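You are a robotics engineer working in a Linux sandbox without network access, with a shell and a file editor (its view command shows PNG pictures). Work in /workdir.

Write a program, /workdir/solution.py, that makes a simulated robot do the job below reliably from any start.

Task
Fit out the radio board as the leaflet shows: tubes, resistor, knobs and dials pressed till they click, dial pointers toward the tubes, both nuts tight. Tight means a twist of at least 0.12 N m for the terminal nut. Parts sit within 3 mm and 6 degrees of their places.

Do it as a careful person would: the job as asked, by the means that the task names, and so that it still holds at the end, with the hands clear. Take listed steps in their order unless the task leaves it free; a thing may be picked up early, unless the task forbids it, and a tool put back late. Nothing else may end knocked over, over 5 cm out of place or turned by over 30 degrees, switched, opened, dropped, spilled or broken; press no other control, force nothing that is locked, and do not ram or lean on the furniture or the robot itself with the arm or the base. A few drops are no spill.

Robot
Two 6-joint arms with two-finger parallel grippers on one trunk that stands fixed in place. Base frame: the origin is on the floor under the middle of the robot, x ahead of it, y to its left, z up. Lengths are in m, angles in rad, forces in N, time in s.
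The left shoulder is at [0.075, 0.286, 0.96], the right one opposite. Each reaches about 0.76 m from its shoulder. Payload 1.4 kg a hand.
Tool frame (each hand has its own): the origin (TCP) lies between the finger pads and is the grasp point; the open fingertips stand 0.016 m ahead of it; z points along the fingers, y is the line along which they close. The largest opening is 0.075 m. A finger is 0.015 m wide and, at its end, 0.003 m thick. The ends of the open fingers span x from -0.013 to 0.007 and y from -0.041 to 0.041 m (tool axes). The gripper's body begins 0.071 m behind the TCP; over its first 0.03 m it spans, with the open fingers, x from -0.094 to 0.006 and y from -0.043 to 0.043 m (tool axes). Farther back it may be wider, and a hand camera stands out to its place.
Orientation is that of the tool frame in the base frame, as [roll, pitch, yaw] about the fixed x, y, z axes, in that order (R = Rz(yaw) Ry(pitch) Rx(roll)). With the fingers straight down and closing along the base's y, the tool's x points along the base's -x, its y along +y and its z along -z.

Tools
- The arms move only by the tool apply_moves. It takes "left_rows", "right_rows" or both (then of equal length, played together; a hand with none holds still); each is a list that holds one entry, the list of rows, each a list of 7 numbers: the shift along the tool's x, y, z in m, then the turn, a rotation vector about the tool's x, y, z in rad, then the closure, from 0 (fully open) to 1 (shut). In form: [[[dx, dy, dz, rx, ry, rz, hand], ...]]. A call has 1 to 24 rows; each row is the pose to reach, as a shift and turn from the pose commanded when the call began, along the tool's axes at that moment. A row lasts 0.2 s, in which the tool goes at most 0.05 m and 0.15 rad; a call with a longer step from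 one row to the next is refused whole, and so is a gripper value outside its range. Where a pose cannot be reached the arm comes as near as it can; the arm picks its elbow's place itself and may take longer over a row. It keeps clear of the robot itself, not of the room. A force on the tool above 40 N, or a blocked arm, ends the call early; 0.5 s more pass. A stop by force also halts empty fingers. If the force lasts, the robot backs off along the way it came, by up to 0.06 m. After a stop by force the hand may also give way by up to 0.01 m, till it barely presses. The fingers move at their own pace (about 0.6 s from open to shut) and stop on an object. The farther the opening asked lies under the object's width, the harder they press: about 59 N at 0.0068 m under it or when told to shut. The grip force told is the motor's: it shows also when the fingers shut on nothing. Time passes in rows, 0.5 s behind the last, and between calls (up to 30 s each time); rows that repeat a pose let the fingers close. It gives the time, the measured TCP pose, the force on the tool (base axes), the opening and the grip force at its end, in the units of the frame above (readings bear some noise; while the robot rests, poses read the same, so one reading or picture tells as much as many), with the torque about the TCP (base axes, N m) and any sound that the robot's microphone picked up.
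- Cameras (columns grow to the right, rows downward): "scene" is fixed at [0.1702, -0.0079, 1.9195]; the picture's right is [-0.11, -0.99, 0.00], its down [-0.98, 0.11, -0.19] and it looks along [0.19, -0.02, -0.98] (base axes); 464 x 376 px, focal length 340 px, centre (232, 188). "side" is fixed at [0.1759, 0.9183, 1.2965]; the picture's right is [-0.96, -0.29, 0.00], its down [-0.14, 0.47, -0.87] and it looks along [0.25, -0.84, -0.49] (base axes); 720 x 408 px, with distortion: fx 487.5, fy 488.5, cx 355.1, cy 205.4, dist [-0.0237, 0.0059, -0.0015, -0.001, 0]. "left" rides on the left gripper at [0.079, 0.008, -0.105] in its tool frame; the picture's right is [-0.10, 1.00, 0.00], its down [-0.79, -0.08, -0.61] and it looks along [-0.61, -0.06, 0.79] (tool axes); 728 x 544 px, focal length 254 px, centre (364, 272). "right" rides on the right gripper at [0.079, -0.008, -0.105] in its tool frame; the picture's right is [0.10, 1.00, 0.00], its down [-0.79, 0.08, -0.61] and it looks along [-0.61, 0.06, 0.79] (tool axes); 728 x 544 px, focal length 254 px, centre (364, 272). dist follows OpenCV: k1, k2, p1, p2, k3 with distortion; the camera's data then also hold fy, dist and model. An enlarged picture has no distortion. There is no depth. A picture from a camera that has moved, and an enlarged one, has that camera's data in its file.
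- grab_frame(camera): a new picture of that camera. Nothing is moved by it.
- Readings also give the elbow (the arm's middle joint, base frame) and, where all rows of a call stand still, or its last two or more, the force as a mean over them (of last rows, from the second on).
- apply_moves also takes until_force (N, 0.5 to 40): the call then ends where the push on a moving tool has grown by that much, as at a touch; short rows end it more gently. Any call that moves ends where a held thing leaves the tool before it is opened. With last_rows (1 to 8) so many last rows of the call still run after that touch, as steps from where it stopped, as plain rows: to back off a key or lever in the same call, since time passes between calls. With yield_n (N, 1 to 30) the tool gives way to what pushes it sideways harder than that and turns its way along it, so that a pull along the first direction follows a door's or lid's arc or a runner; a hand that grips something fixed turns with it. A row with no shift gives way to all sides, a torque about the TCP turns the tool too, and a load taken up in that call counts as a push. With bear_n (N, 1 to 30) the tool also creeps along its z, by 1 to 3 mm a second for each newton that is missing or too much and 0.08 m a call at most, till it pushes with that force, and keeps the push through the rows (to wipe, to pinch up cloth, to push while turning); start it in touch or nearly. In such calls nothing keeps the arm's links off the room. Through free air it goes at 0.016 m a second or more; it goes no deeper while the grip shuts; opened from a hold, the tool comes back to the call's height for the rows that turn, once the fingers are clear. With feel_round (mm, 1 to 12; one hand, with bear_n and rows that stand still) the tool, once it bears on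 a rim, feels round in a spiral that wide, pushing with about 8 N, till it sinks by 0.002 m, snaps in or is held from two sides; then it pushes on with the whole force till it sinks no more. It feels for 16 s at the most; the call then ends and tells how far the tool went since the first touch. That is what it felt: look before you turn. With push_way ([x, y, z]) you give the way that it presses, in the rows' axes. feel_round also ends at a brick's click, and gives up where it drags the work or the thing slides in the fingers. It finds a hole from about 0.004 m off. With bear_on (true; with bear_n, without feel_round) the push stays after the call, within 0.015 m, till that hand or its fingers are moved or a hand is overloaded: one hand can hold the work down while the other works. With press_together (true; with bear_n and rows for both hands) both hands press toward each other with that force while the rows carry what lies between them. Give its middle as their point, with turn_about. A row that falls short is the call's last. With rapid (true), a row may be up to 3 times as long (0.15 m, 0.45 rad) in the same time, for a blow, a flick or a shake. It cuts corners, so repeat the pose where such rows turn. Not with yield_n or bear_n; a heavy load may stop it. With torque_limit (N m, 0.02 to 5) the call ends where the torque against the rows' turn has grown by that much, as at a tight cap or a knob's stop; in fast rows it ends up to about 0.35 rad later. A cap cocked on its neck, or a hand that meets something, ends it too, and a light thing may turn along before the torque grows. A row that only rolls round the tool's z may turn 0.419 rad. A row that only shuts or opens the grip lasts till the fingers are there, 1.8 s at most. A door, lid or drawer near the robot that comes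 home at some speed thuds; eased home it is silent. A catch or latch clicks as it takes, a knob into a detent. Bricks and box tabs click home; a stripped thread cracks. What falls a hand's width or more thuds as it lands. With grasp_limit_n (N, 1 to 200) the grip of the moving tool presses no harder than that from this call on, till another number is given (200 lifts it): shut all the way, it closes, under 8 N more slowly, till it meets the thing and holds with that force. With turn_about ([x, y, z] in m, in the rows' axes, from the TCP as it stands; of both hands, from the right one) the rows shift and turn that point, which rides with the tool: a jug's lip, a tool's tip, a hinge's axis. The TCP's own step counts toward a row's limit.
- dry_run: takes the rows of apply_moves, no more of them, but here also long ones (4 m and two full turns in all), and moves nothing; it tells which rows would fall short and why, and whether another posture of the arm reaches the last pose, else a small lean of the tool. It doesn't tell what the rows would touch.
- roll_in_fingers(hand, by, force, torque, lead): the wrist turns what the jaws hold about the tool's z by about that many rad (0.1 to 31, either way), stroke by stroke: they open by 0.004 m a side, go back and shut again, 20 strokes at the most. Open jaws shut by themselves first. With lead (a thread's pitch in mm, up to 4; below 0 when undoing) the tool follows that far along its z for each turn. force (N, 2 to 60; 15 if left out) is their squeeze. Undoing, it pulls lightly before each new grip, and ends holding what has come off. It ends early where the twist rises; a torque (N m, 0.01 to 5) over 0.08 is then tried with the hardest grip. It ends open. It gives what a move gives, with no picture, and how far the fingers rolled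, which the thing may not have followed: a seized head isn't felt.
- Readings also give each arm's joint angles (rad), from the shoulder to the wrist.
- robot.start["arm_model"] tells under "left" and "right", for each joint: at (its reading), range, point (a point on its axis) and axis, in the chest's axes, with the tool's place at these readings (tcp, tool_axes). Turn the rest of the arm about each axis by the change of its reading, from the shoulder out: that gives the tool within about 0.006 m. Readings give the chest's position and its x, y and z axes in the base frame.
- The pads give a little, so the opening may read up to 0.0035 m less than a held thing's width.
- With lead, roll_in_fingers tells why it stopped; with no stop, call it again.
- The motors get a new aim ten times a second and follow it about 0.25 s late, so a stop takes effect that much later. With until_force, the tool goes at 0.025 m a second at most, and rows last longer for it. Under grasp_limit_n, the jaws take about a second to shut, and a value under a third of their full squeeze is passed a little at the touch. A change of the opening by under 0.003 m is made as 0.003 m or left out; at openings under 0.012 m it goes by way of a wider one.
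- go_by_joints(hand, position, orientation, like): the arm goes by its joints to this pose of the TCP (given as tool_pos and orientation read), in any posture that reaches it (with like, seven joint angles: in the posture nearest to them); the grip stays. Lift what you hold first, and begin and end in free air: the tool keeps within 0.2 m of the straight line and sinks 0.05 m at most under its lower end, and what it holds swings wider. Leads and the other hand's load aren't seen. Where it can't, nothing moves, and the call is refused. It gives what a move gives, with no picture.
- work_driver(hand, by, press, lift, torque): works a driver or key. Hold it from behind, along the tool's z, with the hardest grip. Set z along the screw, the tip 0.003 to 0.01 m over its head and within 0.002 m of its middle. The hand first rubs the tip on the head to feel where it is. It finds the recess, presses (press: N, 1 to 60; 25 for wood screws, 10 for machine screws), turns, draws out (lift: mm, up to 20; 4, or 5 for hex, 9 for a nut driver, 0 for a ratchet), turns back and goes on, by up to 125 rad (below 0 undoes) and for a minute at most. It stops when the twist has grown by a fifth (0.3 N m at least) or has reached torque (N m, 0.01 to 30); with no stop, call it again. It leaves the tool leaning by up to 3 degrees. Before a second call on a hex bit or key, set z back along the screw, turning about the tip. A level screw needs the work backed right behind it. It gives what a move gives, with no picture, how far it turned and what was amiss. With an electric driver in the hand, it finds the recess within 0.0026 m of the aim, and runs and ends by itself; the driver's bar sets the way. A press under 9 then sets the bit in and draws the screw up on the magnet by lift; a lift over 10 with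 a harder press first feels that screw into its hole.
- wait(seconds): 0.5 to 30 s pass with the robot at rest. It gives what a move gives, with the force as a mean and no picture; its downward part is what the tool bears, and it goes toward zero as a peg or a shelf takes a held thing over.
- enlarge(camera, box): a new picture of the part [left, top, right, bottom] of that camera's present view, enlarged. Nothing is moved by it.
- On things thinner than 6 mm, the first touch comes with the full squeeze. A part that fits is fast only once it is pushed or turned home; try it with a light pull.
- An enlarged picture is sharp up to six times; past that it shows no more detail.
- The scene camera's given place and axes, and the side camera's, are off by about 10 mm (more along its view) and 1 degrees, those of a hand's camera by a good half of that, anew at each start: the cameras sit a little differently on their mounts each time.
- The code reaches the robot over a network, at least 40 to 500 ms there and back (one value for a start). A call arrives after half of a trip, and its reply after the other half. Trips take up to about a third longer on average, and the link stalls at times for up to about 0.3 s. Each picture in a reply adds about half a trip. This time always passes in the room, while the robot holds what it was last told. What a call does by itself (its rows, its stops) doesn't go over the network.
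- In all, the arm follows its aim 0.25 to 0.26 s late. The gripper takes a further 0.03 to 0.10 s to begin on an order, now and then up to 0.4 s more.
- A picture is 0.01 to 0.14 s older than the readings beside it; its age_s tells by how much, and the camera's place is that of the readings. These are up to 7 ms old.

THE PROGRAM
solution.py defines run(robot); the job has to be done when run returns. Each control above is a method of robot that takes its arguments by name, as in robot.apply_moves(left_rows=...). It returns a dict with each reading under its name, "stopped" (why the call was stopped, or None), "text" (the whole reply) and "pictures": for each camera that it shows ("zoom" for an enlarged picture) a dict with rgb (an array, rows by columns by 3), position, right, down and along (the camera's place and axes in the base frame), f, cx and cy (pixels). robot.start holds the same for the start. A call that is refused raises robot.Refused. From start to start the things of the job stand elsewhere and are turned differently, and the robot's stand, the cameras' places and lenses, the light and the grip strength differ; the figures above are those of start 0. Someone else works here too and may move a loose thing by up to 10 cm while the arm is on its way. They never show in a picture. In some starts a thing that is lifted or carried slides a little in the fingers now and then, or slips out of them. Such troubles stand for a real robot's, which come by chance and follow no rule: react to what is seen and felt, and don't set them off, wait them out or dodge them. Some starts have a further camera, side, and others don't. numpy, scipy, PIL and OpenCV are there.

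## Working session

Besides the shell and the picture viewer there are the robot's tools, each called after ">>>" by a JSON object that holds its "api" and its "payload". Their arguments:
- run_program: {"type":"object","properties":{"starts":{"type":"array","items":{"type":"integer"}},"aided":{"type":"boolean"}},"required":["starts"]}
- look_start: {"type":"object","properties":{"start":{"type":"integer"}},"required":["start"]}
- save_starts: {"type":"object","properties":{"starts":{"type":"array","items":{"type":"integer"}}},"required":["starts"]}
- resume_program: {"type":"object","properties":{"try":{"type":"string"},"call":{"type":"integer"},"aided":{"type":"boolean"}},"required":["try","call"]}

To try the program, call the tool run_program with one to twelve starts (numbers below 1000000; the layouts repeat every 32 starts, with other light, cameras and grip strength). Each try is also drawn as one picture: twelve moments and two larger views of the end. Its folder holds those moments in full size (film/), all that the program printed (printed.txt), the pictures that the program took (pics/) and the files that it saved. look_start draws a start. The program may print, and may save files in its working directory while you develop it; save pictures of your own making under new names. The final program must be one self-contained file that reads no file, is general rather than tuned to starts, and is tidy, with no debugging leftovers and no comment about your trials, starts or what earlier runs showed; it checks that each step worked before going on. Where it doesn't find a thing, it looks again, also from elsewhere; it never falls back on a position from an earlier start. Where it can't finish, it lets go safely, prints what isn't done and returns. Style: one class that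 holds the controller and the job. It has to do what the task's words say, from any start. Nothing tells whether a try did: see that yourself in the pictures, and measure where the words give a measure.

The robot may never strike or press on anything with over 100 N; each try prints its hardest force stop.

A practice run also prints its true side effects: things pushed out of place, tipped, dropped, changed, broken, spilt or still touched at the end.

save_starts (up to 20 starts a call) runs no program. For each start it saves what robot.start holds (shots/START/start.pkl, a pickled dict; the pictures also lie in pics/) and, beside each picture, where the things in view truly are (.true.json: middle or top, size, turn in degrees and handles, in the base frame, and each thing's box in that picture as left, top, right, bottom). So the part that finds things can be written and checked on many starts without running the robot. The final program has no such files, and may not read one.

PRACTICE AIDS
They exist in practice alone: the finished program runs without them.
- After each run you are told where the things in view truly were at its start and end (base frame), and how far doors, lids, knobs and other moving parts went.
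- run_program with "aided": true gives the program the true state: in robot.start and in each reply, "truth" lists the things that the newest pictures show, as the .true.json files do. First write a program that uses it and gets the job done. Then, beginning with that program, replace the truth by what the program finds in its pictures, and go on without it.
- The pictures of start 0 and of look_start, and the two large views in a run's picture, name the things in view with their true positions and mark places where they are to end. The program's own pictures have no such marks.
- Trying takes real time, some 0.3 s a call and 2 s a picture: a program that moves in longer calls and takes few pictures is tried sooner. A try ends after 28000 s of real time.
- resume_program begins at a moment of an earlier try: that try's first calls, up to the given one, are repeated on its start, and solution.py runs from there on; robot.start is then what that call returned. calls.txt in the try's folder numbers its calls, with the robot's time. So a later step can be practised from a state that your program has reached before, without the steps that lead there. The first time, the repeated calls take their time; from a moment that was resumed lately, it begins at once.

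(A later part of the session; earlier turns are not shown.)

```bash
cd /workdir && cat src/b_search.py src/c_control.py
```

```text
# Searching the table. Tints are differences from the wood in brightness, red over green and blue over green.
TINT = np.float32([(0.12, 0.12, 0.12), (1, -1, 0), (0, -1, 1)])
TINTS = {"dark": (-0.16, -0.08, 0.1), "grey": (0, -0.09, 0.11), "pale": (0.1, -0.08, 0.06),
         "green": (-0.07, -0.42, -0.13), "red": (-0.09, 0.45, 0.04), "blue": (-0.05, -0.24, 0.38),
         "copper": (-0.12, 0.32, -0.4), "amber": (0.02, 0.12, -0.26), "yellow": (0, -0.02, -0.25)}
RACKS = ((125, 195, 14), (52, 185, 10), (36, 56, 12))
LEAFLET = turn(Y, 30 * DEG) @ shift(0.2), 0.2, 0.212, 0, 0.3


def overhead(views, height, feature):
    """Mean over the views of a feature of their colours, mapped at a height over the table."""
    total, weights = 0, 0.3
    for view in views:
        pixels = map_pixels(view, TABLE + height)
        nearness = np.float32(0.4 / length(MAP - view.pose[:3, 3])) ** 3
        weight = nearness * (cv2.erode(sample(view.clear, pixels), np.ones((5, 5))) == 255)
        total = total + weight * feature(view, np.log(sample(blurred(view, 0.7), pixels) + 1e-3))
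        weights = weights + weight
    return total / weights


def slopes(views, height, channels, faint):
    """Map of the way, as a complex number, in which a mix of the colour channels rises."""
    def feature(_, colours):
        along, across = np.gradient(blur(colours @ np.float32(channels), 0.8))
        return (along + 1j * across) / np.sqrt(along ** 2 + across ** 2 + faint ** 2)
    return overhead(views, height, feature)


def spot_outline(slope, edges, yaws, allowed):
    """Pose on the table at which the slope rises most clearly across all these edges, and how clearly."""
    inward = 1j * (edges[:, 3] + 1j * edges[:, 4])

    def terms_at(yaw):
        rises = {way: (slope * np.complex64(np.exp(-1j * yaw) / way)).real for way in set(inward)}
        return [(rises[way], *edge[:2]) for way, edge in zip(inward, edges)]
    return match(terms_at, np.multiply(yaws, DEG), allowed, 1)[0]


def spot_furniture(views, board):
    """Obstacles for the wall and the leaflet, those for the racks, and a map of the table's top."""
    def straight(span):
        return outline_edges([(0, span / 2, 0), (0, -span / 2, 0)], SHINY, 40)[:40]

    ground, raised = (slopes(views, height, (0, 0.5, 0.5), 0.02) for height in (0, 0.01))
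    square = np.arange(-3, 3.1, 0.5)
    _, front = spot_outline(ground, straight(1000), square, (abs(MAP_Y - 0.07) < CELL) & (MAP_X < board[0, 3]))
    _, wall = spot_outline(slopes(views, 0, (-1, 0, 1), 0.01), straight(450), square - 90,
                           (abs(MAP_X - 0.6) < CELL) & (MAP_Y < -0.4))
    _, leaflet = spot_outline(ground, straight(420), range(-25, 25), MAP_X > board[0, 3] + 0.1)
    blocks = [block(wall @ shift(0.495), 0.5, 1, 0, 1), block(leaflet @ LEAFLET[0], *LEAFLET[1:])]
    table = (carry(invert(front), MAP)[..., 0] > 0) & (MAP_X < 0.83)
    for width, span, height in RACKS:
        free = table & (room_on_map(blocks + [place_block(board, BOARD_BLOCKS[0])]) > 0.4 * width * MM)
        corners = np.array([(1, 1, 0), (-1, 1, 0), (-1, -1, 0), (1, -1, 0)]) * (width / 2, span / 2, 0)
        clarity, rack = spot_outline(raised, outline_edges(corners, SHINY, 6), range(-90, 90, 3), free)
        if clarity > 0.5:
            blocks.append(block(rack, width / 2 * MM, span / 2 * MM, 0, height * MM))
    return blocks[:2], blocks[2:], table


def gap_to(blocks, points):
    """Distance from points to these obstacles alone, up to 0.05."""
    return distance_to([place_block(shift(z=0.05), item) for item in blocks], points + (0, 0, 0.05))


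def room_on_map(blocks):
    return gap_to(blocks, MAP + (0, 0, 5 * MM))


def wood_map(view, table, blocks):
    """The tint of the bare table around each cell in this view, and its usual tint."""
    spots = MAP[::2, ::2]
    pixels = project(view, spots)
    bare = table[::2, ::2] & (sample(view.clear, pixels) == 255)
    for share in (0.01, 0.05, 0.15, 0.4):
        bare &= distance_to(blocks, spots + share * (view.pose[:3, 3] - spots)) > 0
    tints = np.log(sample(view.image, pixels) + 1e-3) @ TINT.T
    # A chequer fills the rest: it leaves a median alone.
    chequer = 255 * (np.indices(bare.shape).sum(0) % 2)[..., None]
    coded = np.where(bare[..., None], np.clip(tints * 250 + 128, 0, 255), chequer).astype(np.uint8)
    median = np.float32(cv2.medianBlur(coded, 25))
    known = np.float32((median % 255 > 0).all(-1)) + 1e-6
    wood = (blur(median * known[..., None], 2) / blur(known, 2)[..., None] - 127.5) / 250
    return cv2.resize(wood, MAP_X.shape[::-1]), np.median(tints[bare], 0) if bare.any() else 0.0


def tint_maps(views, height):
    """For each tint, a map of how much the views agree that it is there at this height."""
    known = np.float32(list(TINTS.values()))

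    def feature(view, colours):
        tints = colours @ TINT.T - view.wood
        # Glare pales the wood, and with it the difference in hue between wood and part.
        paled = (view.usual - view.wood) * np.float32((0, 1, 1))
        along = (tints @ known.T + (tints * paled).sum(-1, keepdims=True)) / np.sqrt(
            (known ** 2).sum(1) + 2 * paled @ known.T + (paled ** 2).sum(-1, keepdims=True) + 1e-6)
        alike = np.maximum(along, 0) / np.sqrt((tints ** 2).sum(-1, keepdims=True) + 0.035 ** 2)
        too_blue = np.clip((tints[..., 2:] - known[:, 2]) / 0.06 - 1.2, 0, 1) * (known[:, 2] > 0.05) * (known[:, 2] < 0.2)
        return np.moveaxis(np.float32(alike ** 8 * (1 - too_blue)), -1, 0)
    return dict(zip(TINTS, overhead(views, height, feature)))


def spot_parts(maps, kind_of_part, rest, room, count):
    """Likely places of a part that rests in this way, judged by its tints alone: scores and poses to try."""
    terms, cells, bare = [], kind_of_part.radius / CELL, np.float32(room > 10 * MM)
    for along, names in kind_of_part.looks:
        x, y, z, _ = rest @ (0, 0, along * MM, 1)
        level = maps[min(maps, key=lambda height: abs(height - z))]
        inside, around = np.minimum(sum(level[name] for name in names.split()), 1), np.minimum(sum(level.values()), 1)
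        around = blur(around * bare, 1.8 * cells) / (blur(bare, 1.8 * cells) + 0.05)
        terms.append((blur(inside * bare, 0.45 * cells) - 0.6 * around, x, y))
    yaws = [0.0] if is_upright(rest) else np.arange(0, 360, 10) * DEG
    ends = np.linspace(0, 2 * np.pi, 1 if is_upright(rest) else 8 if kind_of_part.extras else 2, endpoint=False)
    return [(score, pose @ turn(Z, ends) @ rest)
            for score, pose in match(lambda _: terms, yaws, room > 0.6 * kind_of_part.radius, count) if score > 0.02]


def check_part(views, kind_of_part, pose):
    """Fit a part's outline in the views that show it best: the share of its edges that were found, and its pose."""
    corners = corners_of(kind_of_part, pose)
    views = sorted((view for view in views if (sample(view.clear, project(view, corners)[None]) == 255).sum() > 4),
                   key=lambda view: length(eye_in(view, pose)) / view.focal)[:3]
    share = 0.0
    for spread, reaches in ((10, (14, 9, 5, 3)), (5, (8, 4, 2))):
        if views:
            prior = resting(kind_of_part, pose, spread, 0.3, 0.2, 1.5 * spread)
            fits = [fit_edges([view], lambda eye: solid_edges(kind_of_part.solid, eye, np.array(SHINY), 1.5 * MM),
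                              pose, prior, reaches, 0.5 * MM) for view in views]
            steps = [to_step(invert(pose) @ settle_spin(kind_of_part, fit.pose, pose)) for fit in fits]
            shares = np.array([fit.share for fit in fits])
            pose, share = pose @ to_pose(np.average(steps, 0, shares ** 6 + 1e-12)), shares.mean()
        if share < 0.3:
            break
    return share, pose


def search_parts(views, maps, kind_of_part, table, taken, doubt, count, least):
    """The most convincing poses of so many parts of a kind, or of fewer if no more have the least merit."""
    doubtful, chosen, taken = [], [], list(taken)

    def choose(pose):
        if (gap_to(taken, carry(pose, kind_of_part.balls[:, :3])) > 0.6 * kind_of_part.balls[:, 3]).all():
            chosen.append(pose)
            taken.extend(blocks_of(kind_of_part, pose))

    for rest in kind_of_part.rests:
        for score, guesses in spot_parts(maps, kind_of_part, rest, room_on_map(taken) * table, 4 * count + 14):
            if len(chosen) < count:
                share, pose = max((check_part(views, kind_of_part, guess) for guess in guesses), key=first_of)
                merit = share + min(score, 0.3) - doubt.flat[length(MAP - pose[:3, 3]).argmin()]
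                doubtful.append((merit, pose))
                if merit > 0.95:
                    choose(pose)
    for merit, pose in sorted(doubtful, key=first_of, reverse=True):
        if merit > least:
            choose(pose)
    return chosen[:count]


def compare_views(before, after):
    """Images of how much has changed in a fixed view, and of how much of that stands out from the ground now."""
    old, new, near = blurred(before, 0.7), blurred(after, 0.7), np.ones((3, 3))
    old = old * np.median(new / old, (0, 1))
    change = length(np.maximum(np.maximum(new - cv2.dilate(old, near), cv2.erode(old, near) - new), 0))
    change = np.minimum(change, 0.15) * np.where(after.clear == 255, np.float32(1), 0.3)
    return change, np.minimum(change, length(new - cv2.medianBlur(np.uint8(new * 250), 31) / np.float32(250)))


def change_on(view, change, part):
    """Mean change over a part's outline."""
    spokes = 0.7 * np.vstack([np.eye(3), -np.eye(3)])
    points = part.kind.balls[:, None, :3] + part.kind.balls[:, None, 3:] * spokes
    return sample(change, project(view, carry(part.pose, points))).mean()


def spot_arrivals(arrivals, kind_of_part):
    """Up to three points, clearest first, at which a map shows something new of about a part's size."""
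    size = max(kind_of_part.radius, kind_of_part.height / 2)
    level, points = blur(arrivals, 0.3 * size / CELL), []
    while level.max() > 0.004 and len(points) < 3:
        points.append(MAP[np.unravel_index(level.argmax(), level.shape)])
        level = level * (length(MAP - points[-1]) > size + 0.025)
    return points


def overlap(kind_of_part, poses, things):
    """How deep the core of a part at these poses lies in other things."""
    core = np.minimum(kind_of_part.balls[:, 3], kind_of_part.height / 4)
    return (core - gap_to(things, carry(poses, kind_of_part.balls[:, :3]))).max(-1)


def find_pose(views, kind_of_part, point, things, racks):
    """Share and pose of a part that lies anyhow near a point: on the table, on other things or against them."""
    def edges_for(eye):
        return solid_edges(kind_of_part.solid, eye, np.array(SHINY), max(kind_of_part.radius / 7, 1.5 * MM))

    def merit(fit):
        return fit.count - 0.4 * fit.sought if overlap(kind_of_part, fit.pose, things) < 3 * MM else -np.inf

    def narrow(poses, *stages):
        fits = []
        for spreads, reaches, kept in stages:
            fits = sorted((fit_edges(views, edges_for, pose, resting(kind_of_part, pose, *spreads), reaches, 0.7 * MM)
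                           for pose in poses), key=merit, reverse=True)[:kept]
            poses = [fit.pose for fit in fits]
        return fits

    def scatter(rests, radius):
        count = 1 + int(4 * (radius / (15 * MM)) ** 2)
        spots = radius * np.sqrt(np.arange(count) / count) * np.exp(2.4j * np.arange(count)) + point[0] + 1j * point[1]
        return [shift(spot.real, spot.imag, TABLE) @ turn(Z, yaw + k) @ rest for k, spot in enumerate(spots) for rest in rests
                for yaw in np.linspace(0, 2 * np.pi, max(1, round(11 * length(rest[:2, 2]))), endpoint=False)]

    def is_borne(pose):
        return (gap_to(things + racks, carry(pose, kind_of_part.balls[:, :3])) - kind_of_part.balls[:, 3]).min() < 4 * MM

    rests = [*laid(kind_of_part, kind_of_part.tilts[:, 0]), *kind_of_part.rests[2:]]
    level = narrow(scatter(rests, 12 * MM + 0.35 * kind_of_part.height),
                   ((10, 0.5, 0.3, 14), (14, 8), 30), ((5, 1, 0.4, 8), (7, 4), 8), ((3, 1, 0.4, 5), (4, 2), 1))
    stacks = [shift(z=np.arange(20) * 3 * MM) @ pose for pose in scatter(laid(kind_of_part, np.arange(0, 181, 30) * DEG), 16 * MM)]
    raised = [stack[np.argmax(overlap(kind_of_part, stack, things + racks) < 0)] for stack in stacks]
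    leaning = narrow(filter(is_borne, raised),
                     ((10, 6, 12, 12), (14, 8), 50), ((5, 4, 8, 8), (7, 4), 20), ((3, 3, 5, 5), (4, 2), 10))
    options = [(merit(fit) + 0.04 * fit.sought, fit) for fit in level] + [(merit(fit), fit) for fit in leaning if is_borne(fit.pose)]
    score, fit = max(options, key=first_of)
    return fit.share * np.isfinite(score), fit.pose


class Failed(Exception):
    """A step did not work out."""


class Stopped(Failed):
    """The robot ended a move early."""


class RadioBuilder:
    """Controller of both arms and the job they do."""

    def __init__(self, robot):
        self.robot = robot
        self.reply = robot.start
        self.random = np.random.default_rng(0)
        self.arms = {hand: SimpleNamespace(
            errors=NO_ERRORS, target=self.angles(hand), aim=None, sense=np.zeros(6), told_offsets=[],
            force=FREE, width=OPENING, held=None, grasp=None, first_grasp=None) for hand in SIDE}
        self.sounds = []
        self.sightings = []
        self.board_history = []
        self.parts = [SimpleNamespace(kind=spot.kind, place=spot, pose=None, last_seen=None, seated=False, done=False)
                      for spot in PLACES]
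        self.walls, self.racks, self.reserved = [], [], []
        self.table = self.doubt = self.scene = self.scene_pose = self.arrivals = None
        self.board_lost = True

    # Kinematics

    @property
    def board(self):
        x, y, yaw = self.board_history[-1]
        return shift(x, y, TABLE + BOARD_TOP) @ turn(Z, yaw)

    def angles(self, hand):
        q, mirror = self.reply[hand + "_joint angles"], -SIDE[hand]
        return np.array([mirror * q[0], q[1], q[3], q[4], mirror * (q[5] - np.pi / 2), mirror * q[6]])

    def tool(self, hand, angles=None):
        return tool_pose(hand, self.angles(hand) if angles is None else angles, self.arms[hand].errors)

    def solve(self, hand, pose):
        """Motor angles that truly bring the tool to the pose; NaN where it is out of reach."""
        errors = self.arms[hand].errors
        angles = solve_chain(invert(foot_pose(hand, errors)) @ pose) - errors[:6]
        angles = angles - errors[6:12] * weight_torques(angles)
        return np.where(((angles > LOWEST) & (angles < HIGHEST)).all(-1)[..., None], angles, np.nan)

    # Motion

    def reset_aim(self, hand):
        """Give the arm a known command again; rows are relative to it. Failing that, it is where it stands."""
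        arm = self.arms[hand]
        pose = tool_pose(hand, arm.target, NO_ERRORS)
        with suppress(self.robot.Refused):
            self.reply = self.robot.go_by_joints(hand=hand, position=pose[:3, 3].tolist(),
                                                 orientation=Rotation.from_matrix(pose[:3, :3]).as_euler("xyz").tolist())
        arm.aim, arm.sense = arm.target, np.zeros(6)

    def send(self, hand, aims):
        """Command these motor angles one after the other, in rows that the robot takes."""
        arm = self.arms[hand]
        rows = [arm.aim]
        for aim in aims:
            poses = chain(np.linspace(rows[-1], aim, 11))[-1]
            steps = 10 * to_step(invert(poses[:-1]) @ poses[1:])
            sweep = max(length(steps[:, :3]).max() / 0.048, length(steps[:, 3:]).max() / 0.145,
                        abs((aim - rows[-1]) / JOINT_STEP).max())
            share = np.linspace(0, 1, 2 + (sweep > 1) * int(1.35 * sweep))[1:, None]
            rows += list(rows[-1] + (aim - rows[-1]) * (share + share ** 2 * (3 - 2 * share) * 2) / 3)
        for first in range(1, len(rows), 24):
            steps = to_step(invert(chain(arm.aim)[-1]) @ chain(np.array(rows[first:first + 24]))[-1])
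            closure = np.full(len(steps), np.clip(1 - arm.width / OPENING, 0, 1))
            self.reply = self.robot.apply_moves(**{hand + "_rows": [np.c_[steps, closure].tolist()]})
            arm.aim = rows[first + len(steps) - 1]
            self.sounds.append(self.reply.get("heard"))
            if self.reply["stopped"] or "out of reach" in self.reply["text"]:
                arm.aim, arm.target, arm.force = None, self.angles(hand), FREE
                raise Stopped(self.reply["stopped"] or "the arm falls short")

    def play(self, hand, path, force=FREE):
        """Follow motor angles, leading each joint by its friction and by what it gives under a growing push."""
        arm, aims = self.arms[hand], []
        if arm.aim is None:
            self.reset_aim(hand)
        point = np.r_[middle_of(arm.held.kind, invert(arm.grasp)) if arm.held else FINGERTIP, 1]
        for target, push in zip(path, np.linspace(arm.force, force, len(path) + 1)[1:]):
            arm.sense = np.clip(arm.sense + (target - arm.target) / (0.1 * DEG), -1, 1)
            arm.target, frames = target, chain(target)
            give = joint_torques(frames, (frames[-1] @ point)[:3], push) / STIFFNESS
            aims.append(target + FRICTION_LAG * arm.sense + give)
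        arm.force = force
        self.send(hand, aims)

    def ease_in(self, hand, pose, onward):
        """Creep up to a pose as if on the way onward, so that friction holds each joint back alike every time."""
        arm = self.arms[hand]
        angles, farther = self.line(hand, pose, pose)[-1], self.line(hand, pose, onward)[-1]
        arm.target, arm.sense, arm.force = angles, np.where(farther - angles > -0.03 * DEG, 1.0, -1.0), FREE
        self.send(hand, [angles + arm.sense * (FRICTION_LAG - share * RUN_UP) for share in (1, 1, 0.6, 0.35, 0.18, 0.07, 0)])

    def line(self, hand, start, end, spacing=8 * MM):
        """Motor angles along a straight move of the tool; near full reach, where the joints race, in smaller steps."""
        step, ends = to_step(invert(start) @ end), self.solve(hand, np.array([start, end]))
        bend = np.nan_to_num(ends[1, 2] - ends[0, 2])
        count = int(max(length(step[:3]) / spacing, length(step[3:]) / 0.1, abs(bend) / (4 * spacing))) + 1
        path = self.solve(hand, start @ to_pose(np.linspace(0, 1, count + 1)[1:, None] * step))
        if np.isnan(path).any():
            raise Failed("the way leads out of reach")
        return path

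    # Looking

    def camera(self, hand, angles=None):
        return self.tool(hand, angles) @ camera_mount(hand, self.arms[hand].errors)

    def look(self, hand, points=None, box=None):
        """A view from a hand's camera, enlarged to just hold the given points."""
        arm, lens = self.arms[hand], self.robot.start["pictures"][hand]
        size = np.array(lens["rgb"].shape[1::-1])
        if points is not None:
            whole = SimpleNamespace(pose=self.camera(hand), focal=lens["f"], centre=np.array([lens["cx"], lens["cy"]]))
            pixels = np.clip(project(whole, points), 0, size)
            span = size * np.clip((np.ptp(pixels, axis=0) / size).max(), 1 / 6, 1)
            corner = np.clip((pixels.min(0) + pixels.max(0) - span) / 2, 0, size - span)
            box = np.r_[corner, corner + span]
        if box is None:
            picture = self.robot.grab_frame(camera=hand)["pictures"][hand]
        else:
            picture = self.robot.enlarge(camera=hand, box=np.round(box, 2).tolist())["pictures"]["zoom"]
        view = to_view(picture)
        # The told camera pose gives steadier motor angles than their readings, but for an offset.
        told = view.pose @ invert(MOUNT[hand])
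        arm.told_offsets.append((told - tool_pose(hand, self.angles(hand), NO_ERRORS))[:3, 3])
        angles = solve_chain(invert(foot_pose(hand, NO_ERRORS)) @ shift(*-np.mean(arm.told_offsets[-20:], 0)) @ told)
        view.hand, view.angles = hand, self.angles(hand) if np.isnan(angles).any() else angles
        view.pose = self.camera(hand, view.angles)
        return view

    def hide_hand(self, view):
        for corners in finger_corners(self.reply[view.hand + "_width"]) + [BODY]:
            hide(view, carry(self.tool(view.hand, view.angles), corners))
        return view

    # Calibration

    def move_board(self, pose):
        """Take the board to lie at this pose from now on, with the parts that sit on it."""
        seated = [(part, invert(self.board) @ part.pose) for part in self.parts if part.seated and part.pose is not None]
        self.board_history.append(np.r_[pose[:2, 3], heading_of(pose)])
        self.board_lost = False
        for part, seat in seated:
            part.pose = self.board @ seat

    def remember_board(self, view, fit):
        """Keep a sighting of the board, weighed by what its edges tell and by the joints' play."""
        nudged = self.camera(view.hand, view.angles + np.eye(6) * 0.08 * DEG)
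        play = to_step(invert(fit.pose) @ view.pose @ invert(nudged) @ fit.pose)
        spread = (np.linalg.inv(fit.information + certainty(50, 50, 50, 20, 20, 20)) + play.T @ play
                  + np.linalg.inv(certainty(0.2, 0.2, 0.2, 0.04, 0.04, 0.04)))
        self.sightings.append((view.hand, view.angles, invert(fit.pose) @ view.pose,
                               np.linalg.inv(np.linalg.cholesky(spread)), len(self.board_history) - 1))

    def calibrate(self):
        """Fit both arms' errors and the board's places to all sightings."""
        groups = {hand: [np.array(column) for column in zip(*[s[1:] for s in self.sightings if s[0] == hand])]
                  for hand in SIDE}

        def misfit(values):
            scaled, places = values[:48].reshape(2, 24), values[48:].reshape(-1, 3)
            boards = shift(places[:, 0], places[:, 1], TABLE + BOARD_TOP) @ turn(Z, places[:, 2])
            misses = [scaled.ravel()]
            for hand, errors in zip(SIDE, scaled * ARM_SPREAD):
                if groups[hand]:
                    angles, seen, weight, place = groups[hand]
                    cameras = tool_pose(hand, angles, errors) @ camera_mount(hand, errors)
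                    misses.append((weight @ to_step(seen @ invert(cameras) @ boards[place])[..., None]).ravel())
            return np.concatenate(misses)

        guess = np.concatenate([arm.errors / ARM_SPREAD for arm in self.arms.values()] + self.board_history)
        values = least_squares(misfit, guess, loss="soft_l1", f_scale=2.5, x_scale="jac", ftol=1e-4).x
        for arm, scaled in zip(self.arms.values(), values[:48].reshape(2, 24)):
            arm.errors = scaled * ARM_SPREAD
        self.board_history = list(values[48:].reshape(-1, 3))

    def sight_board(self, hand, points=None, box=None):
        """Look for the board and use what is seen for the calibration."""
        view = self.hide_hand(self.look(hand, points, box))
        fit = search_board(view, ([self.board] if self.board_history else []) + spot_board(view)[:3])
        note('sight', hand, fit and (fit.share, fit.count))
        if fit:
            if self.board_lost:
                self.move_board(fit.pose)
            self.remember_board(view, fit)
            self.calibrate()
        return fit

    def calibration_poses(self, hand, count):
        """Very different postures, high over the table, that all see the board."""
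        draw, many = self.random.uniform, 4000
        x, y = self.board[0, 3] + draw(-0.2, 0.08, many), self.board[1, 3] + draw(-0.25, 0.25, many)
        tools = shift(x, y, draw(0.9, 0.99, many)) @ pointing(
            outward(hand, x, y) + draw(-1.2, 1.2, many), draw(-0.1, 0.9, many), draw(-1.8, 1.8, many))
        angles = self.solve(hand, tools)
        marks = carry(invert(tools @ MOUNT[hand]) @ self.board, np.array([(u, v, 10) for _, u, v in FIXTURES]) * MM)
        across, down = abs(marks[..., 0] / marks[..., 2]), marks[..., 1] / marks[..., 2]
        seen = (across < 1.3) & (down > -1) & (down < np.minimum(0.35, 2 * across - 0.2)) & (length(marks) < 0.33)
        high = carry(tools, hand_balls(0)[:, :3])[..., 2].min(1) > 0.875
        angles = angles[((seen & (marks[..., 2] > 0)).mean(1) > 0.7) & high & (x > 0.27) & (x < 0.55)
                        & (abs(y) < 0.26) & (angles[:, 2] > 0.6) & ~np.isnan(angles).any(1)]
        chosen = [self.arms[hand].target]
        for limit in [1.0] + [np.inf] * (count - 1):
            novelty = length((angles[:, None] - np.array(chosen)) * (2, 1.5, 1, 1, 1, 0.7)).min(1)
            chosen.append(angles[np.argmax(novelty * (novelty < limit))])
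        return chosen[1:]

    def overlook_board(self, hand):
        """Look for the board from high above until it shows."""
        side = SIDE[hand]
        for x, y, heading in ((0.36, 0.08, -0.2), (0.3, 0.0, -0.3), (0.38, 0.14, -0.6), (0.3, 0.16, 0.0)):
            self.play(hand, [self.solve(hand, shift(x, y * side, 0.98) @ pointing(heading * side, 0.12))])
            if self.sight_board(hand, box=(80, 0, 648, 424)):
                return
        raise Failed("the board is not to be seen")

    def calibrate_arm(self, hand):
        self.overlook_board(hand)
        for angles in self.calibration_poses(hand, 6):
            self.play(hand, [angles])
            self.sight_board(hand, carry(self.board, np.array(grid((-0.17, 0.17), (-0.09, 0.09), (0,))).T))
        self.play(hand, [PARKED])
```

```bash
cd /workdir && sed -n 165,320p src/b_model.py
```

```text
    change = (profile[:, 4:] - profile[:, :-4]) * max(0.6 / profile.mean(), 1)
    expected = (change * unit(np.nan_to_num(edges[:, None, 6:]))).sum(-1)
    response = np.where(np.isnan(edges[:, 6:7]), length(change), expected)
    before, here, after = response[:, :-2], response[:, 1:-1], response[:, 2:]
    bend = np.minimum(before + after - 2 * here, -1e-9)
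    offsets = offsets[:, 3:-3] + step[:, None] * np.clip(0.5 * (before - after) / bend, -1, 1)
    strength = np.maximum(here, 0) ** 2 * ((here >= before) & (here > after) & (abs(offsets) < 1.3 * reach[:, None]))
    strength = strength / (strength + 0.05 ** 2 + 0.15 * strength.sum(1, keepdims=True)) * 1.2
    best = np.arange(len(edges))[:, None], np.argsort(-strength, 1)[:, :3]
    noise = np.hypot(np.hypot(0.15 * MM, 0.4 * pixel), 0.4 * step)
    return np.c_[across, np.cross(edges[:, :3], across), noise, offsets[best], strength[best]]


def fit_edges(views, edges_for, pose, information, reaches, slack=0.0):
    """Move a model onto its edges in the views, held near the first pose by the prior information.

    Many trial moves are refined side by side. Gives the best one's pose, the share
    of its edges that were found, their number, the number sought and what they tell.
    """
    first = pose
    for reach in np.multiply(reaches, MM):
        found = np.vstack([find_edges(view, edges_for(eye_in(view, pose)), pose, reach) for view in views])
        gradient, noise, offsets, strengths = found[:, :6], np.hypot(found[:, 6], slack), found[:, 7:10], found[:, 10:]
        products = (gradient[:, :, None] * gradient[:, None]).reshape(-1, 36)
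        moved = to_step(invert(first) @ pose)
        spread = np.linalg.inv(information + gradient.T @ gradient / (len(found) + 1) / (0.3 * reach) ** 2)
        steps = TRIALS @ np.linalg.cholesky(spread).T
        for share in (0.4, 0.25, 0.15, 0.1, 0.1, 0.1):
            misses = (offsets - (steps @ gradient.T)[..., None]) / np.maximum(share * reach, 1.5 * noise)[:, None]
            agreement = strengths / (1 + misses ** 2) ** 2
            weights = agreement / (2 * noise[:, None]) ** 2
            told = (weights.sum(-1) @ products).reshape(-1, 6, 6)
            pull = (weights * offsets).sum(-1) @ gradient - information @ moved
            steps = np.linalg.solve(told + information, pull[..., None])[..., 0]
        counts = (strengths * np.exp(-0.5 * misses ** 2)).max(-1).sum(-1)
        best = np.argmax(counts - 2 * (((moved + steps) @ information) * (moved + steps)).sum(-1))
        pose = pose @ to_pose(steps[best])
    return SimpleNamespace(pose=pose, share=counts[best] / max(len(found), 10), count=counts[best], sought=len(found),
                           information=told[best])


TRIALS = np.random.default_rng(0).normal(size=(24, 6)) * np.linspace(0, 1, 24)[:, None] ** 0.3


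def certainty(*spreads):
    """Information matrix from the spreads of three shifts (mm) and three turns (degrees)."""
    return np.diag(1 / (np.array(spreads) * np.repeat([MM, DEG], 3)) ** 2)


# Maps of the table seen from above: rows run along x, columns along y.
CELL = 2.5 * MM
MAP_X, MAP_Y = np.meshgrid(np.arange(0.12, 0.88, CELL), np.arange(-0.72, 0.72, CELL), indexing="ij")
MAP = np.stack([MAP_X, MAP_Y, np.full_like(MAP_X, TABLE)], -1)


def map_pixels(view, height):
    return project(view, MAP + (0, 0, height - TABLE))


def match(terms_at, yaws, allowed, count):
    """Scores and poses on the table, best first, at which maps are high at given offsets (map, x, y)."""
    best, turns = np.zeros(MAP_X.shape), np.zeros(MAP_X.shape)
    for yaw in yaws:
        terms = terms_at(yaw)
        offsets = np.round(carry(turn(Z, yaw), np.array([(x, y, 0) for _, x, y in terms])) / CELL).astype(int)
        score = sum(np.roll(term[0], -offset[:2], (0, 1)) for term, offset in zip(terms, offsets)) / len(terms)
        turns[score > best], best = yaw, np.maximum(best, score)
    best, matches = best * allowed, []
    for _ in range(count):
        at = np.unravel_index(best.argmax(), best.shape)
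        matches.append((best[at], shift(*MAP[at]) @ turn(Z, turns[at])))
        best[length(MAP - MAP[at]) < 0.025] = 0
    return matches


def spot_board(view):
    """Likely board poses, best first: where dark sockets, pale coil bases and washers lie in their pattern."""
    grey = np.log(view.image.mean(-1))
    patterns = []
    for places, radius, height, sign in ((SOCKETS, 15, 14, -1), (COIL_PLACES, 20, 10, 1), (SHAFTS, 8, 3, 1)):
        pixels = map_pixels(view, TABLE + BOARD_TOP + height * MM)
        above, cells = sample(grey, pixels), radius * MM / CELL
        blob = sign * (blur(above, 0.5 * cells) - blur(above, 1.1 * cells))
        slope = np.hypot(*np.gradient(blur(above, 0.8 * cells))) * cells
        evidence = np.clip((blob - slope) / 0.06, 0, 1) * (sample(view.clear, pixels) == 255)
        patterns += [(blur(cv2.dilate(evidence, np.ones((5, 5))), 1.5), x * MM, y * MM) for x, y in places]
    matches = []
    for yaw in np.arange(0, 360, 2) * DEG:
        score = 0
        for evidence, x, y in patterns:
            offset = np.round((turn(Z, yaw) @ (x, y, 0, 1))[:2] / CELL).astype(int)
            score = score + np.roll(evidence, -offset, (0, 1))
        at = np.unravel_index(score.argmax(), score.shape)
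        matches.append((score[at], shift(MAP_X[at], MAP_Y[at], TABLE + BOARD_TOP) @ turn(Z, yaw)))
    return [pose for _, pose in sorted(matches, key=lambda match: -match[0])[:6]]


def search_board(view, guesses):
    """Fit the board from rough guesses, shaking them a little until one fit is convincing."""
    shakes = np.random.default_rng(0).normal(size=(8, 6)) * np.repeat([4 * MM, 2.5 * DEG], 3) * (1, 1, 2, 1, 1, 0.3)
    best = None
    for shake in [np.zeros(6), *shakes]:
        for guess in guesses:
            fit = fit_edges([view], board_edges, guess @ to_pose(shake), certainty(15, 15, 15, 3, 3, 3),
                            (9, 7, 5, 4, 3, 2, 1.5, 1))
            if best is None or fit.count > best.count:
                best = fit
            if best.share > 0.48 and best.count > 60:
                return best
    return best if best.share > 0.38 and best.count > 60 else None


def tool_pose(hand, angles, errors):
    """True tool pose of an arm with these errors at these motor angles."""
    bent = angles + errors[:6] + errors[6:12] * weight_torques(angles)
    return foot_pose(hand, errors) @ chain(bent)[-1]


def foot_pose(hand, errors):
    return shift(0.06, 0.3 * SIDE[hand], 0.96) @ to_pose(errors[12:18])


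def camera_mount(hand, errors):
    return MOUNT[hand] @ to_pose(errors[18:24])


NO_ERRORS = np.zeros(24)


def block(pose, half_x, half_y, bottom, top, radius=0.0):
    """Obstacle: an upright box in the pose's frame, widened by a radius; a cylinder where the box is thin."""
    return invert(pose @ shift(z=(bottom + top) / 2)), np.array([half_x, half_y, (top - bottom) / 2]), radius


def distance_to(obstacles, points):
    """Distance from each point to the table or the nearest obstacle; those far from it are left out."""
    flat = points.reshape(-1, 3)
    columns, nearest = np.ascontiguousarray(flat.T, np.float32), flat[:, 2] - TABLE
    for inverse, half, radius in obstacles:
        centre = -inverse[:3, 3] @ inverse[:3, :3]
        reach = half @ abs(inverse[:3, :3]) + radius + 0.05
        near = np.flatnonzero(columns[2] < np.float32(centre[2] + reach[2]))
        for axis in (Y, X):
            near = near[abs(columns[axis, near] - centre[axis]) < reach[axis]]
        if len(near):
            x, y, z = abs(inverse[:3, :3] @ columns[:, near] + inverse[:3, 3:]) - half[:, None]
            side = np.hypot(np.maximum(x, 0), np.maximum(y, 0)) + np.minimum(np.maximum(x, y), 0) - radius
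            outside = np.hypot(np.maximum(side, 0), np.maximum(z, 0))
            nearest[near] = np.minimum(nearest[near], outside + np.minimum(np.maximum(side, z), 0))
    return nearest.reshape(points.shape[:-1])


# Balls that cover a finger (x, z, radius) and the rest of the hand (x, y, z, radius).
FINGER_BALLS = np.array([
    (4.5, 14.5, 1.6), (-5.5, 14.5, 1.6), (4, 8, 2.2), (-12, 7, 2.2), (3, 0, 3), (-7, 0, 3), (-19, 0, 3), (2, -9, 4),
    (-12, -11, 4), (-28, -9, 4), (1, -20, 5.5), (-19, -23, 6), (-38, -19, 5), (-1, -33, 8), (-30, -36, 8),
```

```bash
cd /workdir && cat src/d_plan.py
```

```text
    # Keeping clear

    def things(self, without=None):
        """Obstacles on and around the table."""
        blocks = TRUNK + self.walls + self.racks + self.reserved + [place_block(self.board, item) for item in BOARD_BLOCKS]
        return blocks + [item for part in self.parts if part is not without and part.pose is not None
                         for item in blocks_of(part.kind, part.pose)]

    def obstacles(self, hand, without=None):
        """Everything that this arm must not touch; the other one is parked whenever it moves."""
        centres, _ = self.balls(OTHER[hand], PARKED, OPENING)
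        return self.things(without) + [block(shift(*centre), 0, 0, -0.05, 0.05, 0.075)
                                       for centre in centres[[0, 52, 58, 59, 63]]]

    def balls(self, hand, angles, width, load=None):
        """Centres and radii of balls that cover the arm from the forearm on, and what it carries."""
        errors = self.arms[hand].errors
        frames = chain(angles + errors[:6] + errors[6:12] * weight_torques(angles))
        foot = foot_pose(hand, errors)
        groups = [(frames[-1], hand_balls(width))] + [(frames[k], balls) for k, balls in LINK_BALLS.items()]
        groups += [] if load is None else [(frames[-1], load)]
        return (np.concatenate([carry(foot @ frame, balls[:, :3]) for frame, balls in groups], -2),
                np.concatenate([balls[:, 3] for _, balls in groups]))

    def clearances(self, hand, angles, obstacles):
        """Room around each ball of the arm and of the part that it holds."""
        arm = self.arms[hand]
        width, load = arm.width, None
        if arm.held:
            width, balls = jaws(arm.held.kind, 0), arm.held.kind.balls
            load = np.c_[carry(invert(arm.grasp), balls[:, :3]), balls[:, 3]]
        centres, radii = self.balls(hand, angles, width, load)
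        return distance_to(obstacles, centres) - radii

    def park(self, hand):
        if abs(self.arms[hand].target - PARKED).max() > 0.05:
            self.travel(hand, PARKED)

    def wander(self, hand, angles):
        """Postures near the given ones, mostly with the tool higher or drawn back."""
        draw, count = self.random.uniform, len(angles)
        spread = draw(0.01, 0.12, count)
        shake = self.random.normal(size=(count, 6)) * spread[:, None]
        moved = self.solve(hand, shift(z=draw(0, 0.06 + spread)) @ self.tool(hand, angles) @ shift(z=-draw(0, spread))
                           @ to_pose(shake * (0.5, 0.5, 0.5, 2, 2, 2)))
        bent = np.clip(angles + shake * (2, 1, 2, 4, 4, 4) - np.outer(spread, (0, 3, 0, 0, 0, 0)), LOWEST, HIGHEST)
        return np.where(np.isnan(moved).any(1, keepdims=True), bent, moved)

    def travel(self, hand, goal):
        """Move to these motor angles by a short way that keeps clear of everything; ways are grown from both ends."""
        if np.isnan(goal).any():
            raise Failed("the goal is out of reach")
        self.park(OTHER[hand])
        ends, obstacles = np.array([self.arms[hand].target, goal]), self.obstacles(hand)
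        room = self.clearances(hand, ends, obstacles)

        def is_clear(starts, stops):
            angles = np.linspace(starts, stops, 17, axis=1)[:, 1:]
            away = abs(angles[:, :, None] - ends).max(-1)[..., None]
            needed = np.minimum((room - 2 * MM + 0.03 * away).min(2), 22 * MM)
            return (self.clearances(hand, angles, obstacles) > needed).all((1, 2))

        trees = [[end[None]] for end in ends]
        for attempt in range(16):
            tips = [np.array([way[-1] for way in tree]) for tree in trees]
            spent = [np.array([length(np.diff(way, axis=0)).sum() + 0.2 * len(way) for way in tree]) for tree in trees]
            totals = spent[0][:, None] + spent[1] + length(tips[0][:, None] - tips[1])
            pairs = np.argsort((totals * self.random.random(totals.shape) ** (attempt / 5) ** 2).ravel())[:120]
            out, back = np.unravel_index(pairs[np.argsort(totals.flat[pairs])], totals.shape)
            for k in np.flatnonzero(is_clear(tips[0][out], tips[1][back]))[:1]:
                return self.play(hand, np.vstack([trees[0][out[k]][1:], trees[1][back[k]][::-1]]))
            for tree, tip in zip(trees, tips):
                parents = self.random.integers(len(tree), size=40)
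                grown = self.wander(hand, tip[parents])
                tree += [np.vstack([tree[parents[k]], grown[k]]) for k in np.flatnonzero(is_clear(tip[parents], grown))]
        raise Failed("there is no free way")

    def vantage(self, hand, point, cost, distance):
        """Motor angles from which the camera sees the point well; cost rates the way from point to camera."""
        draw, count = self.random.uniform, 6000
        tools = pointing(outward(hand, *point[:2]) + draw(-1.6, 1.6, count), draw(-0.3, 1.1, count),
                         1.5 * draw(-1, 1, count) ** 3)
        ray = unit(np.c_[draw(-0.5, 0.5, count), draw(-0.75, -0.15, count), np.ones(count)])
        seen = carry(MOUNT[hand], ray * draw(*distance, count)[:, None])
        tools[:, :3, 3] = point - (tools[:, :3, :3] @ seen[..., None])[..., 0]
        angles, eyes = self.solve(hand, tools), (tools @ MOUNT[hand])[:, :3, 3]
        costs = cost(eyes - point) + 0.1 * length(angles - self.arms[hand].target)
        order = np.argsort(costs)[:np.isfinite(costs).sum()]
        obstacles = self.obstacles(hand)
        for first in range(0, len(order), 200):
            batch = order[first:first + 200]
            sight = point + unit(eyes[batch] - point)[:, None] * np.linspace(0.055, distance[0], 8)[:, None]
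            free = ((self.clearances(hand, angles[batch], obstacles).min(1) > 25 * MM)
                    & (distance_to(obstacles, sight).min(1) > 8 * MM))
            if free.any():
                return costs[batch[free][0]], angles[batch[free][0]], hand
        return np.inf, None, hand

    # Choosing grasps

    def rate_poses(self, hand, tools, obstacles, width, care=1.0):
        """Cost of having the tool at these poses: small where there is room and the joints are free."""
        angles, costs = self.solve(hand, tools), np.full(len(tools), np.inf)
        reached = ~np.isnan(angles).any(1)
        if reached.any():
            centres, radii = self.balls(hand, angles[reached], width)
            needed = 0.4 * MM + 0.05 * length(centres - tools[reached, None, :3, 3])
            spare = (distance_to(obstacles, centres) - radii - needed) / (2 * MM + needed)
            slack = np.minimum(angles - LOWEST, HIGHEST - angles)[reached]
            crowding = np.sqrt(np.exp(-2 * np.maximum(spare, -1)).sum(1))
            strain = 2 * np.exp(-slack / 0.1).sum(1) + (np.maximum(0.85 - angles[reached, 2], 0) / 0.17) ** 2
            costs[reached] = np.where(spare.min(1) > care - 1, crowding + strain, np.inf)
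        return costs

    def rate_grasps(self, hand, part, poses, grasps, headroom):
        """Cost of taking the part from these poses or leaving it there, with so much room above them."""
        tools = poses @ grasps
        costs = np.where(tools[:, 2, 2] < -0.25, 0.0, np.inf)
        others, care = self.obstacles(hand, without=part), 0.5 if self.arms[hand].held else 1.0
        stages = ((tools, GAP, 1.0), (tools @ shift(z=-BACK_OFF), GAP, 0.2), (tools @ shift(z=-BACK_OFF / 2), GAP, 0.2),
                  (shift(z=headroom) @ tools, 0, 0.2))
        for stage, gap, weight in stages:
            alive = np.isfinite(costs)
            costs[alive] += weight * self.rate_poses(hand, stage[alive], others, jaws(part.kind, gap), care)
        return costs

    def holds(self, hand, part, pose, headroom):
        """Grasps that this hand can take on the part at the pose, with their costs."""
        values, found = self.random.random((30000, 5)), []
        for _ in range(3):
            grasps, contact = to_grasps(part.kind, values)
            wanted = min(13 * MM, 0.9 * np.ptp(part.kind.grip[1:]))
            costs = np.where(contact > 0.3 * wanted, 2.5 * np.maximum(1 - contact / wanted, 0), np.inf)
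            alive = np.flatnonzero(np.isfinite(costs) & ((pose @ grasps)[:, 2, 2] < -0.25))
            alive = alive[~np.isnan(self.solve(hand, pose @ grasps[alive])).any(1)][:2500]
            balls = hand_balls(jaws(part.kind, GAP))
            own = distance_to(blocks_of(part.kind, shift(z=2)), carry(shift(z=2) @ grasps[alive], balls[:, :3]))
            alive = alive[(own - balls[:, 3]).min(1) > 1.5 * MM]
            end_on = np.clip((unit((grasps[alive] @ MOUNT[hand])[:, :3, 3])[:, 2] - 0.9) / 0.07, 0, 1)
            costs = costs[alive] + 1.5 * end_on + self.rate_grasps(hand, part, pose, grasps[alive], headroom)
            good = np.isfinite(costs)
            found.append((grasps[alive][good], costs[good]))
            if good.sum() > 500 or not len(alive):
                break
            values = self.random.choice(values[alive][good | ~good.any()], 6000) + self.random.normal(size=(6000, 5)) * (
                0.15, 0.02, 0.015, 0.15, 0.15)
            values = np.where(np.arange(5) == 1, values % 1, np.clip(values, 0, 1))
        return tuple(np.concatenate(column) for column in zip(*found))

    def best_at(self, hand, part, holds, poses, headroom, count):
        """For each pose, the best of these holds there: its cost in all, the grasp and the part's turn."""
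        grasps, costs = holds
        if not len(costs):
            return np.full(len(poses), np.inf), poses, poses
        odds = np.exp(-(costs - costs.min()) / 1.5)
        chosen = self.random.choice(len(costs), len(poses) * count, p=odds / odds.sum())
        spins, period = self.random.uniform(0, 2 * np.pi, len(chosen)), part.kind.period
        spun = np.repeat(poses, count, 0) @ turn(Z, period * np.round(spins / period) if period else spins)
        totals = costs[chosen] + self.rate_grasps(hand, part, spun, grasps[chosen], headroom)
        best = totals.reshape(-1, count).argmin(1) + count * np.arange(len(poses))
        return totals[best], grasps[chosen][best], spun[best]

    def stopovers(self, part):
        """Poses in which the part can be left on the bare table, and the cost of going on from each to its seat.

        Some are tipped, so that the part settles into a rest that the hand could not turn it to.
        """
        draw, kind_of_part, places, rests = self.random.uniform, part.kind, [], []
        inner = cv2.erode(np.uint8(self.table), np.ones((41, 41))) > 0
        for tilt, leeway in kind_of_part.tilts[kind_of_part.tilts[:, 0] < np.pi]:
            spots = self.random.choice(MAP[inner & (abs(MAP_Y) < 0.48) & (MAP_X < 0.62)], 12000)
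            spots = shift(*spots.T) @ turn(Z, draw(0, 7, len(spots)))
            balls = carry(spots @ laid(kind_of_part, tilt), kind_of_part.balls[:, :3])
            room = gap_to(self.things(part), balls) - kind_of_part.balls[:, 3]
            places += list(spots[room.min(1) > 15 * MM][:300 if tilt else 120])
            rests += [(tilt, leeway)] * (len(places) - len(rests))
        places, (tilts, leeways), spins = np.array(places), np.array(rests).T, turn(Z, draw(0, 7, len(places)))
        poses = places @ laid(kind_of_part, tilts) @ spins
        seat, headroom = self.board @ part.place.seat, part.place.headroom
        costs = [self.best_at(hand, part, self.holds(hand, part, seat, headroom), poses, LIFT, 120)[0] for hand in SIDE]
        # Where a second stopover is needed, it helps to lie near a good one and much like it.
        costs, roll = np.min(costs, 0), np.arctan2(poses[:, 2, 1], poses[:, 2, 0])
        apart = 3 * length(poses[:, None, :3, 2] - poses[:, :3, 2]) + 10 * length(poses[:, None, :3, 3] - poses[:, :3, 3])
        if kind_of_part.period:
            apart += 10 * abs(wrap(roll[:, None] - roll, kind_of_part.period)) * np.outer(tilts > 0, tilts > 0)
        costs = np.minimum(costs, 8 + (np.minimum(costs, 30) + apart).min(1))
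        # A coil stands on its pins only just.
        costs += 8 * bool(kind_of_part.extras) * (tilts == 0)
        chosen, tips = np.tile(np.flatnonzero(leeways), 2), draw(0.3, 1, 2 * np.count_nonzero(leeways))
        tipped = places[chosen] @ laid(kind_of_part, tilts[chosen] + tips * leeways[chosen]) @ spins[chosen]
        return np.concatenate([poses, tipped]), np.r_[costs, costs[chosen] + 2 + 3 * tips ** 2]

    def plan_pick(self, part, stopovers=None):
        """A hand and grasp that take the part to its seat, or else to one of the stopovers given with them; or None."""
        holds = {hand: self.holds(hand, part, part.pose, LIFT) for hand in SIDE}

        def best(poses, onward, headroom, count):
            options = []
            for hand in SIDE:
                costs, grasps, _ = self.best_at(hand, part, holds[hand], poses, headroom, count)
                options.append(((costs + onward).min(), hand, grasps[np.argmin(costs + onward)]))
            return min(options, key=first_of)

        direct = (np.inf,) if stopovers else best((self.board @ part.place.seat)[None], 0, part.place.headroom, 5000)
        note('plan', {hand: (len(holds[hand][1]), holds[hand][1].min(initial=99)) for hand in SIDE}, 'direct', direct[:2])
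        if direct[0] < 6:
            return *direct[1:], None
        stopovers = stopovers or self.stopovers(part)
        detour = best(*stopovers, LIFT, 120)
        note('detour', detour[:2], stopovers[1].min())
        if np.isinf(min(direct[0], detour[0])):
            return None
        return (*direct[1:], None) if direct[0] < detour[0] + 2 else (*detour[1:], stopovers)

    def destination(self, hand, poses, onward, headroom):
        """The best of these poses for the part as it is held now, or None if there is no room for the hand."""
        arm = self.arms[hand]
        count = 8 if arm.held.kind.period else max(60, 1000 // len(poses))
        costs, _, spun = self.best_at(hand, arm.held, (arm.grasp[None], np.zeros(1)), poses, headroom, count)
        note('destination', (costs + onward).min())
        return spun[np.argmin(costs + onward)] if np.isfinite(costs).any() else None

    def plan_drag(self, part):
        """A hand, its pose at the part's far edge (in the part's frame) and the way to draw the part; or None."""
        draw, count, options = self.random.uniform, 6000, []
        kind_of_part, middle = part.kind, middle_of(part.kind, part.pose)
        for hand, side in SIDE.items():
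            headings = outward(hand, *middle[:2]) + 2.2 * draw(-1, 1, count) ** 3
            tools, facing = to_touches(kind_of_part, part.pose, headings, draw(0.5, 1.25, count),
                                       self.random.choice((-np.pi / 2, 0, np.pi / 2), count))
            tools = shift(*(-2 * MM * facing).T) @ tools
            ways = (turn(Z, headings + draw(-0.6, 0.6, count)) @ (-1, 0, 0, 0))[:, :3] * draw(0.025, 0.1, count)[:, None]
            # A steep side hooks the part well, but would tip a tall one.
            costs = (40 * length((middle + ways)[:, :2] - (0.42, 0.28 * side)) - 3 * (facing * unit(ways)).sum(1)
                     * (1 if middle[2] - TABLE < kind_of_part.radius * 1.2 else 0))
            things, obstacles = self.things(part), self.obstacles(hand, without=part)
            for stage in [shift(*(share * ways).T) for share in (0, 0.3, 0.65, 1)]:
                alive = np.isfinite(costs)
                room = gap_to(things, carry(stage[alive] @ part.pose, kind_of_part.balls[:, :3])) - kind_of_part.balls[:, 3]
                now = gap_to(things, carry(part.pose, kind_of_part.balls[:, :3])) - kind_of_part.balls[:, 3]
                costs[alive] += np.where(room.min(1) > min(now.min() - 1 * MM, 4 * MM), 0, np.inf)
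                costs[alive] += 0.4 * self.rate_poses(hand, stage[alive] @ tools[alive], obstacles, 0)
            for stage in (tools @ shift(z=-BACK_OFF), shift(*(ways + (0, 0, LIFT)).T) @ tools):
                alive = np.isfinite(costs)
                costs[alive] += 0.1 * self.rate_poses(hand, stage[alive], obstacles, 0)
            options.append((costs.min(), hand, invert(part.pose) @ tools[costs.argmin()], ways[costs.argmin()]))
        cost, *plan = min(options, key=first_of)
        note('drag', cost, plan[0], describe(part.pose @ plan[1]), plan[2] * 1e3)
        return plan if np.isfinite(cost) else None
```

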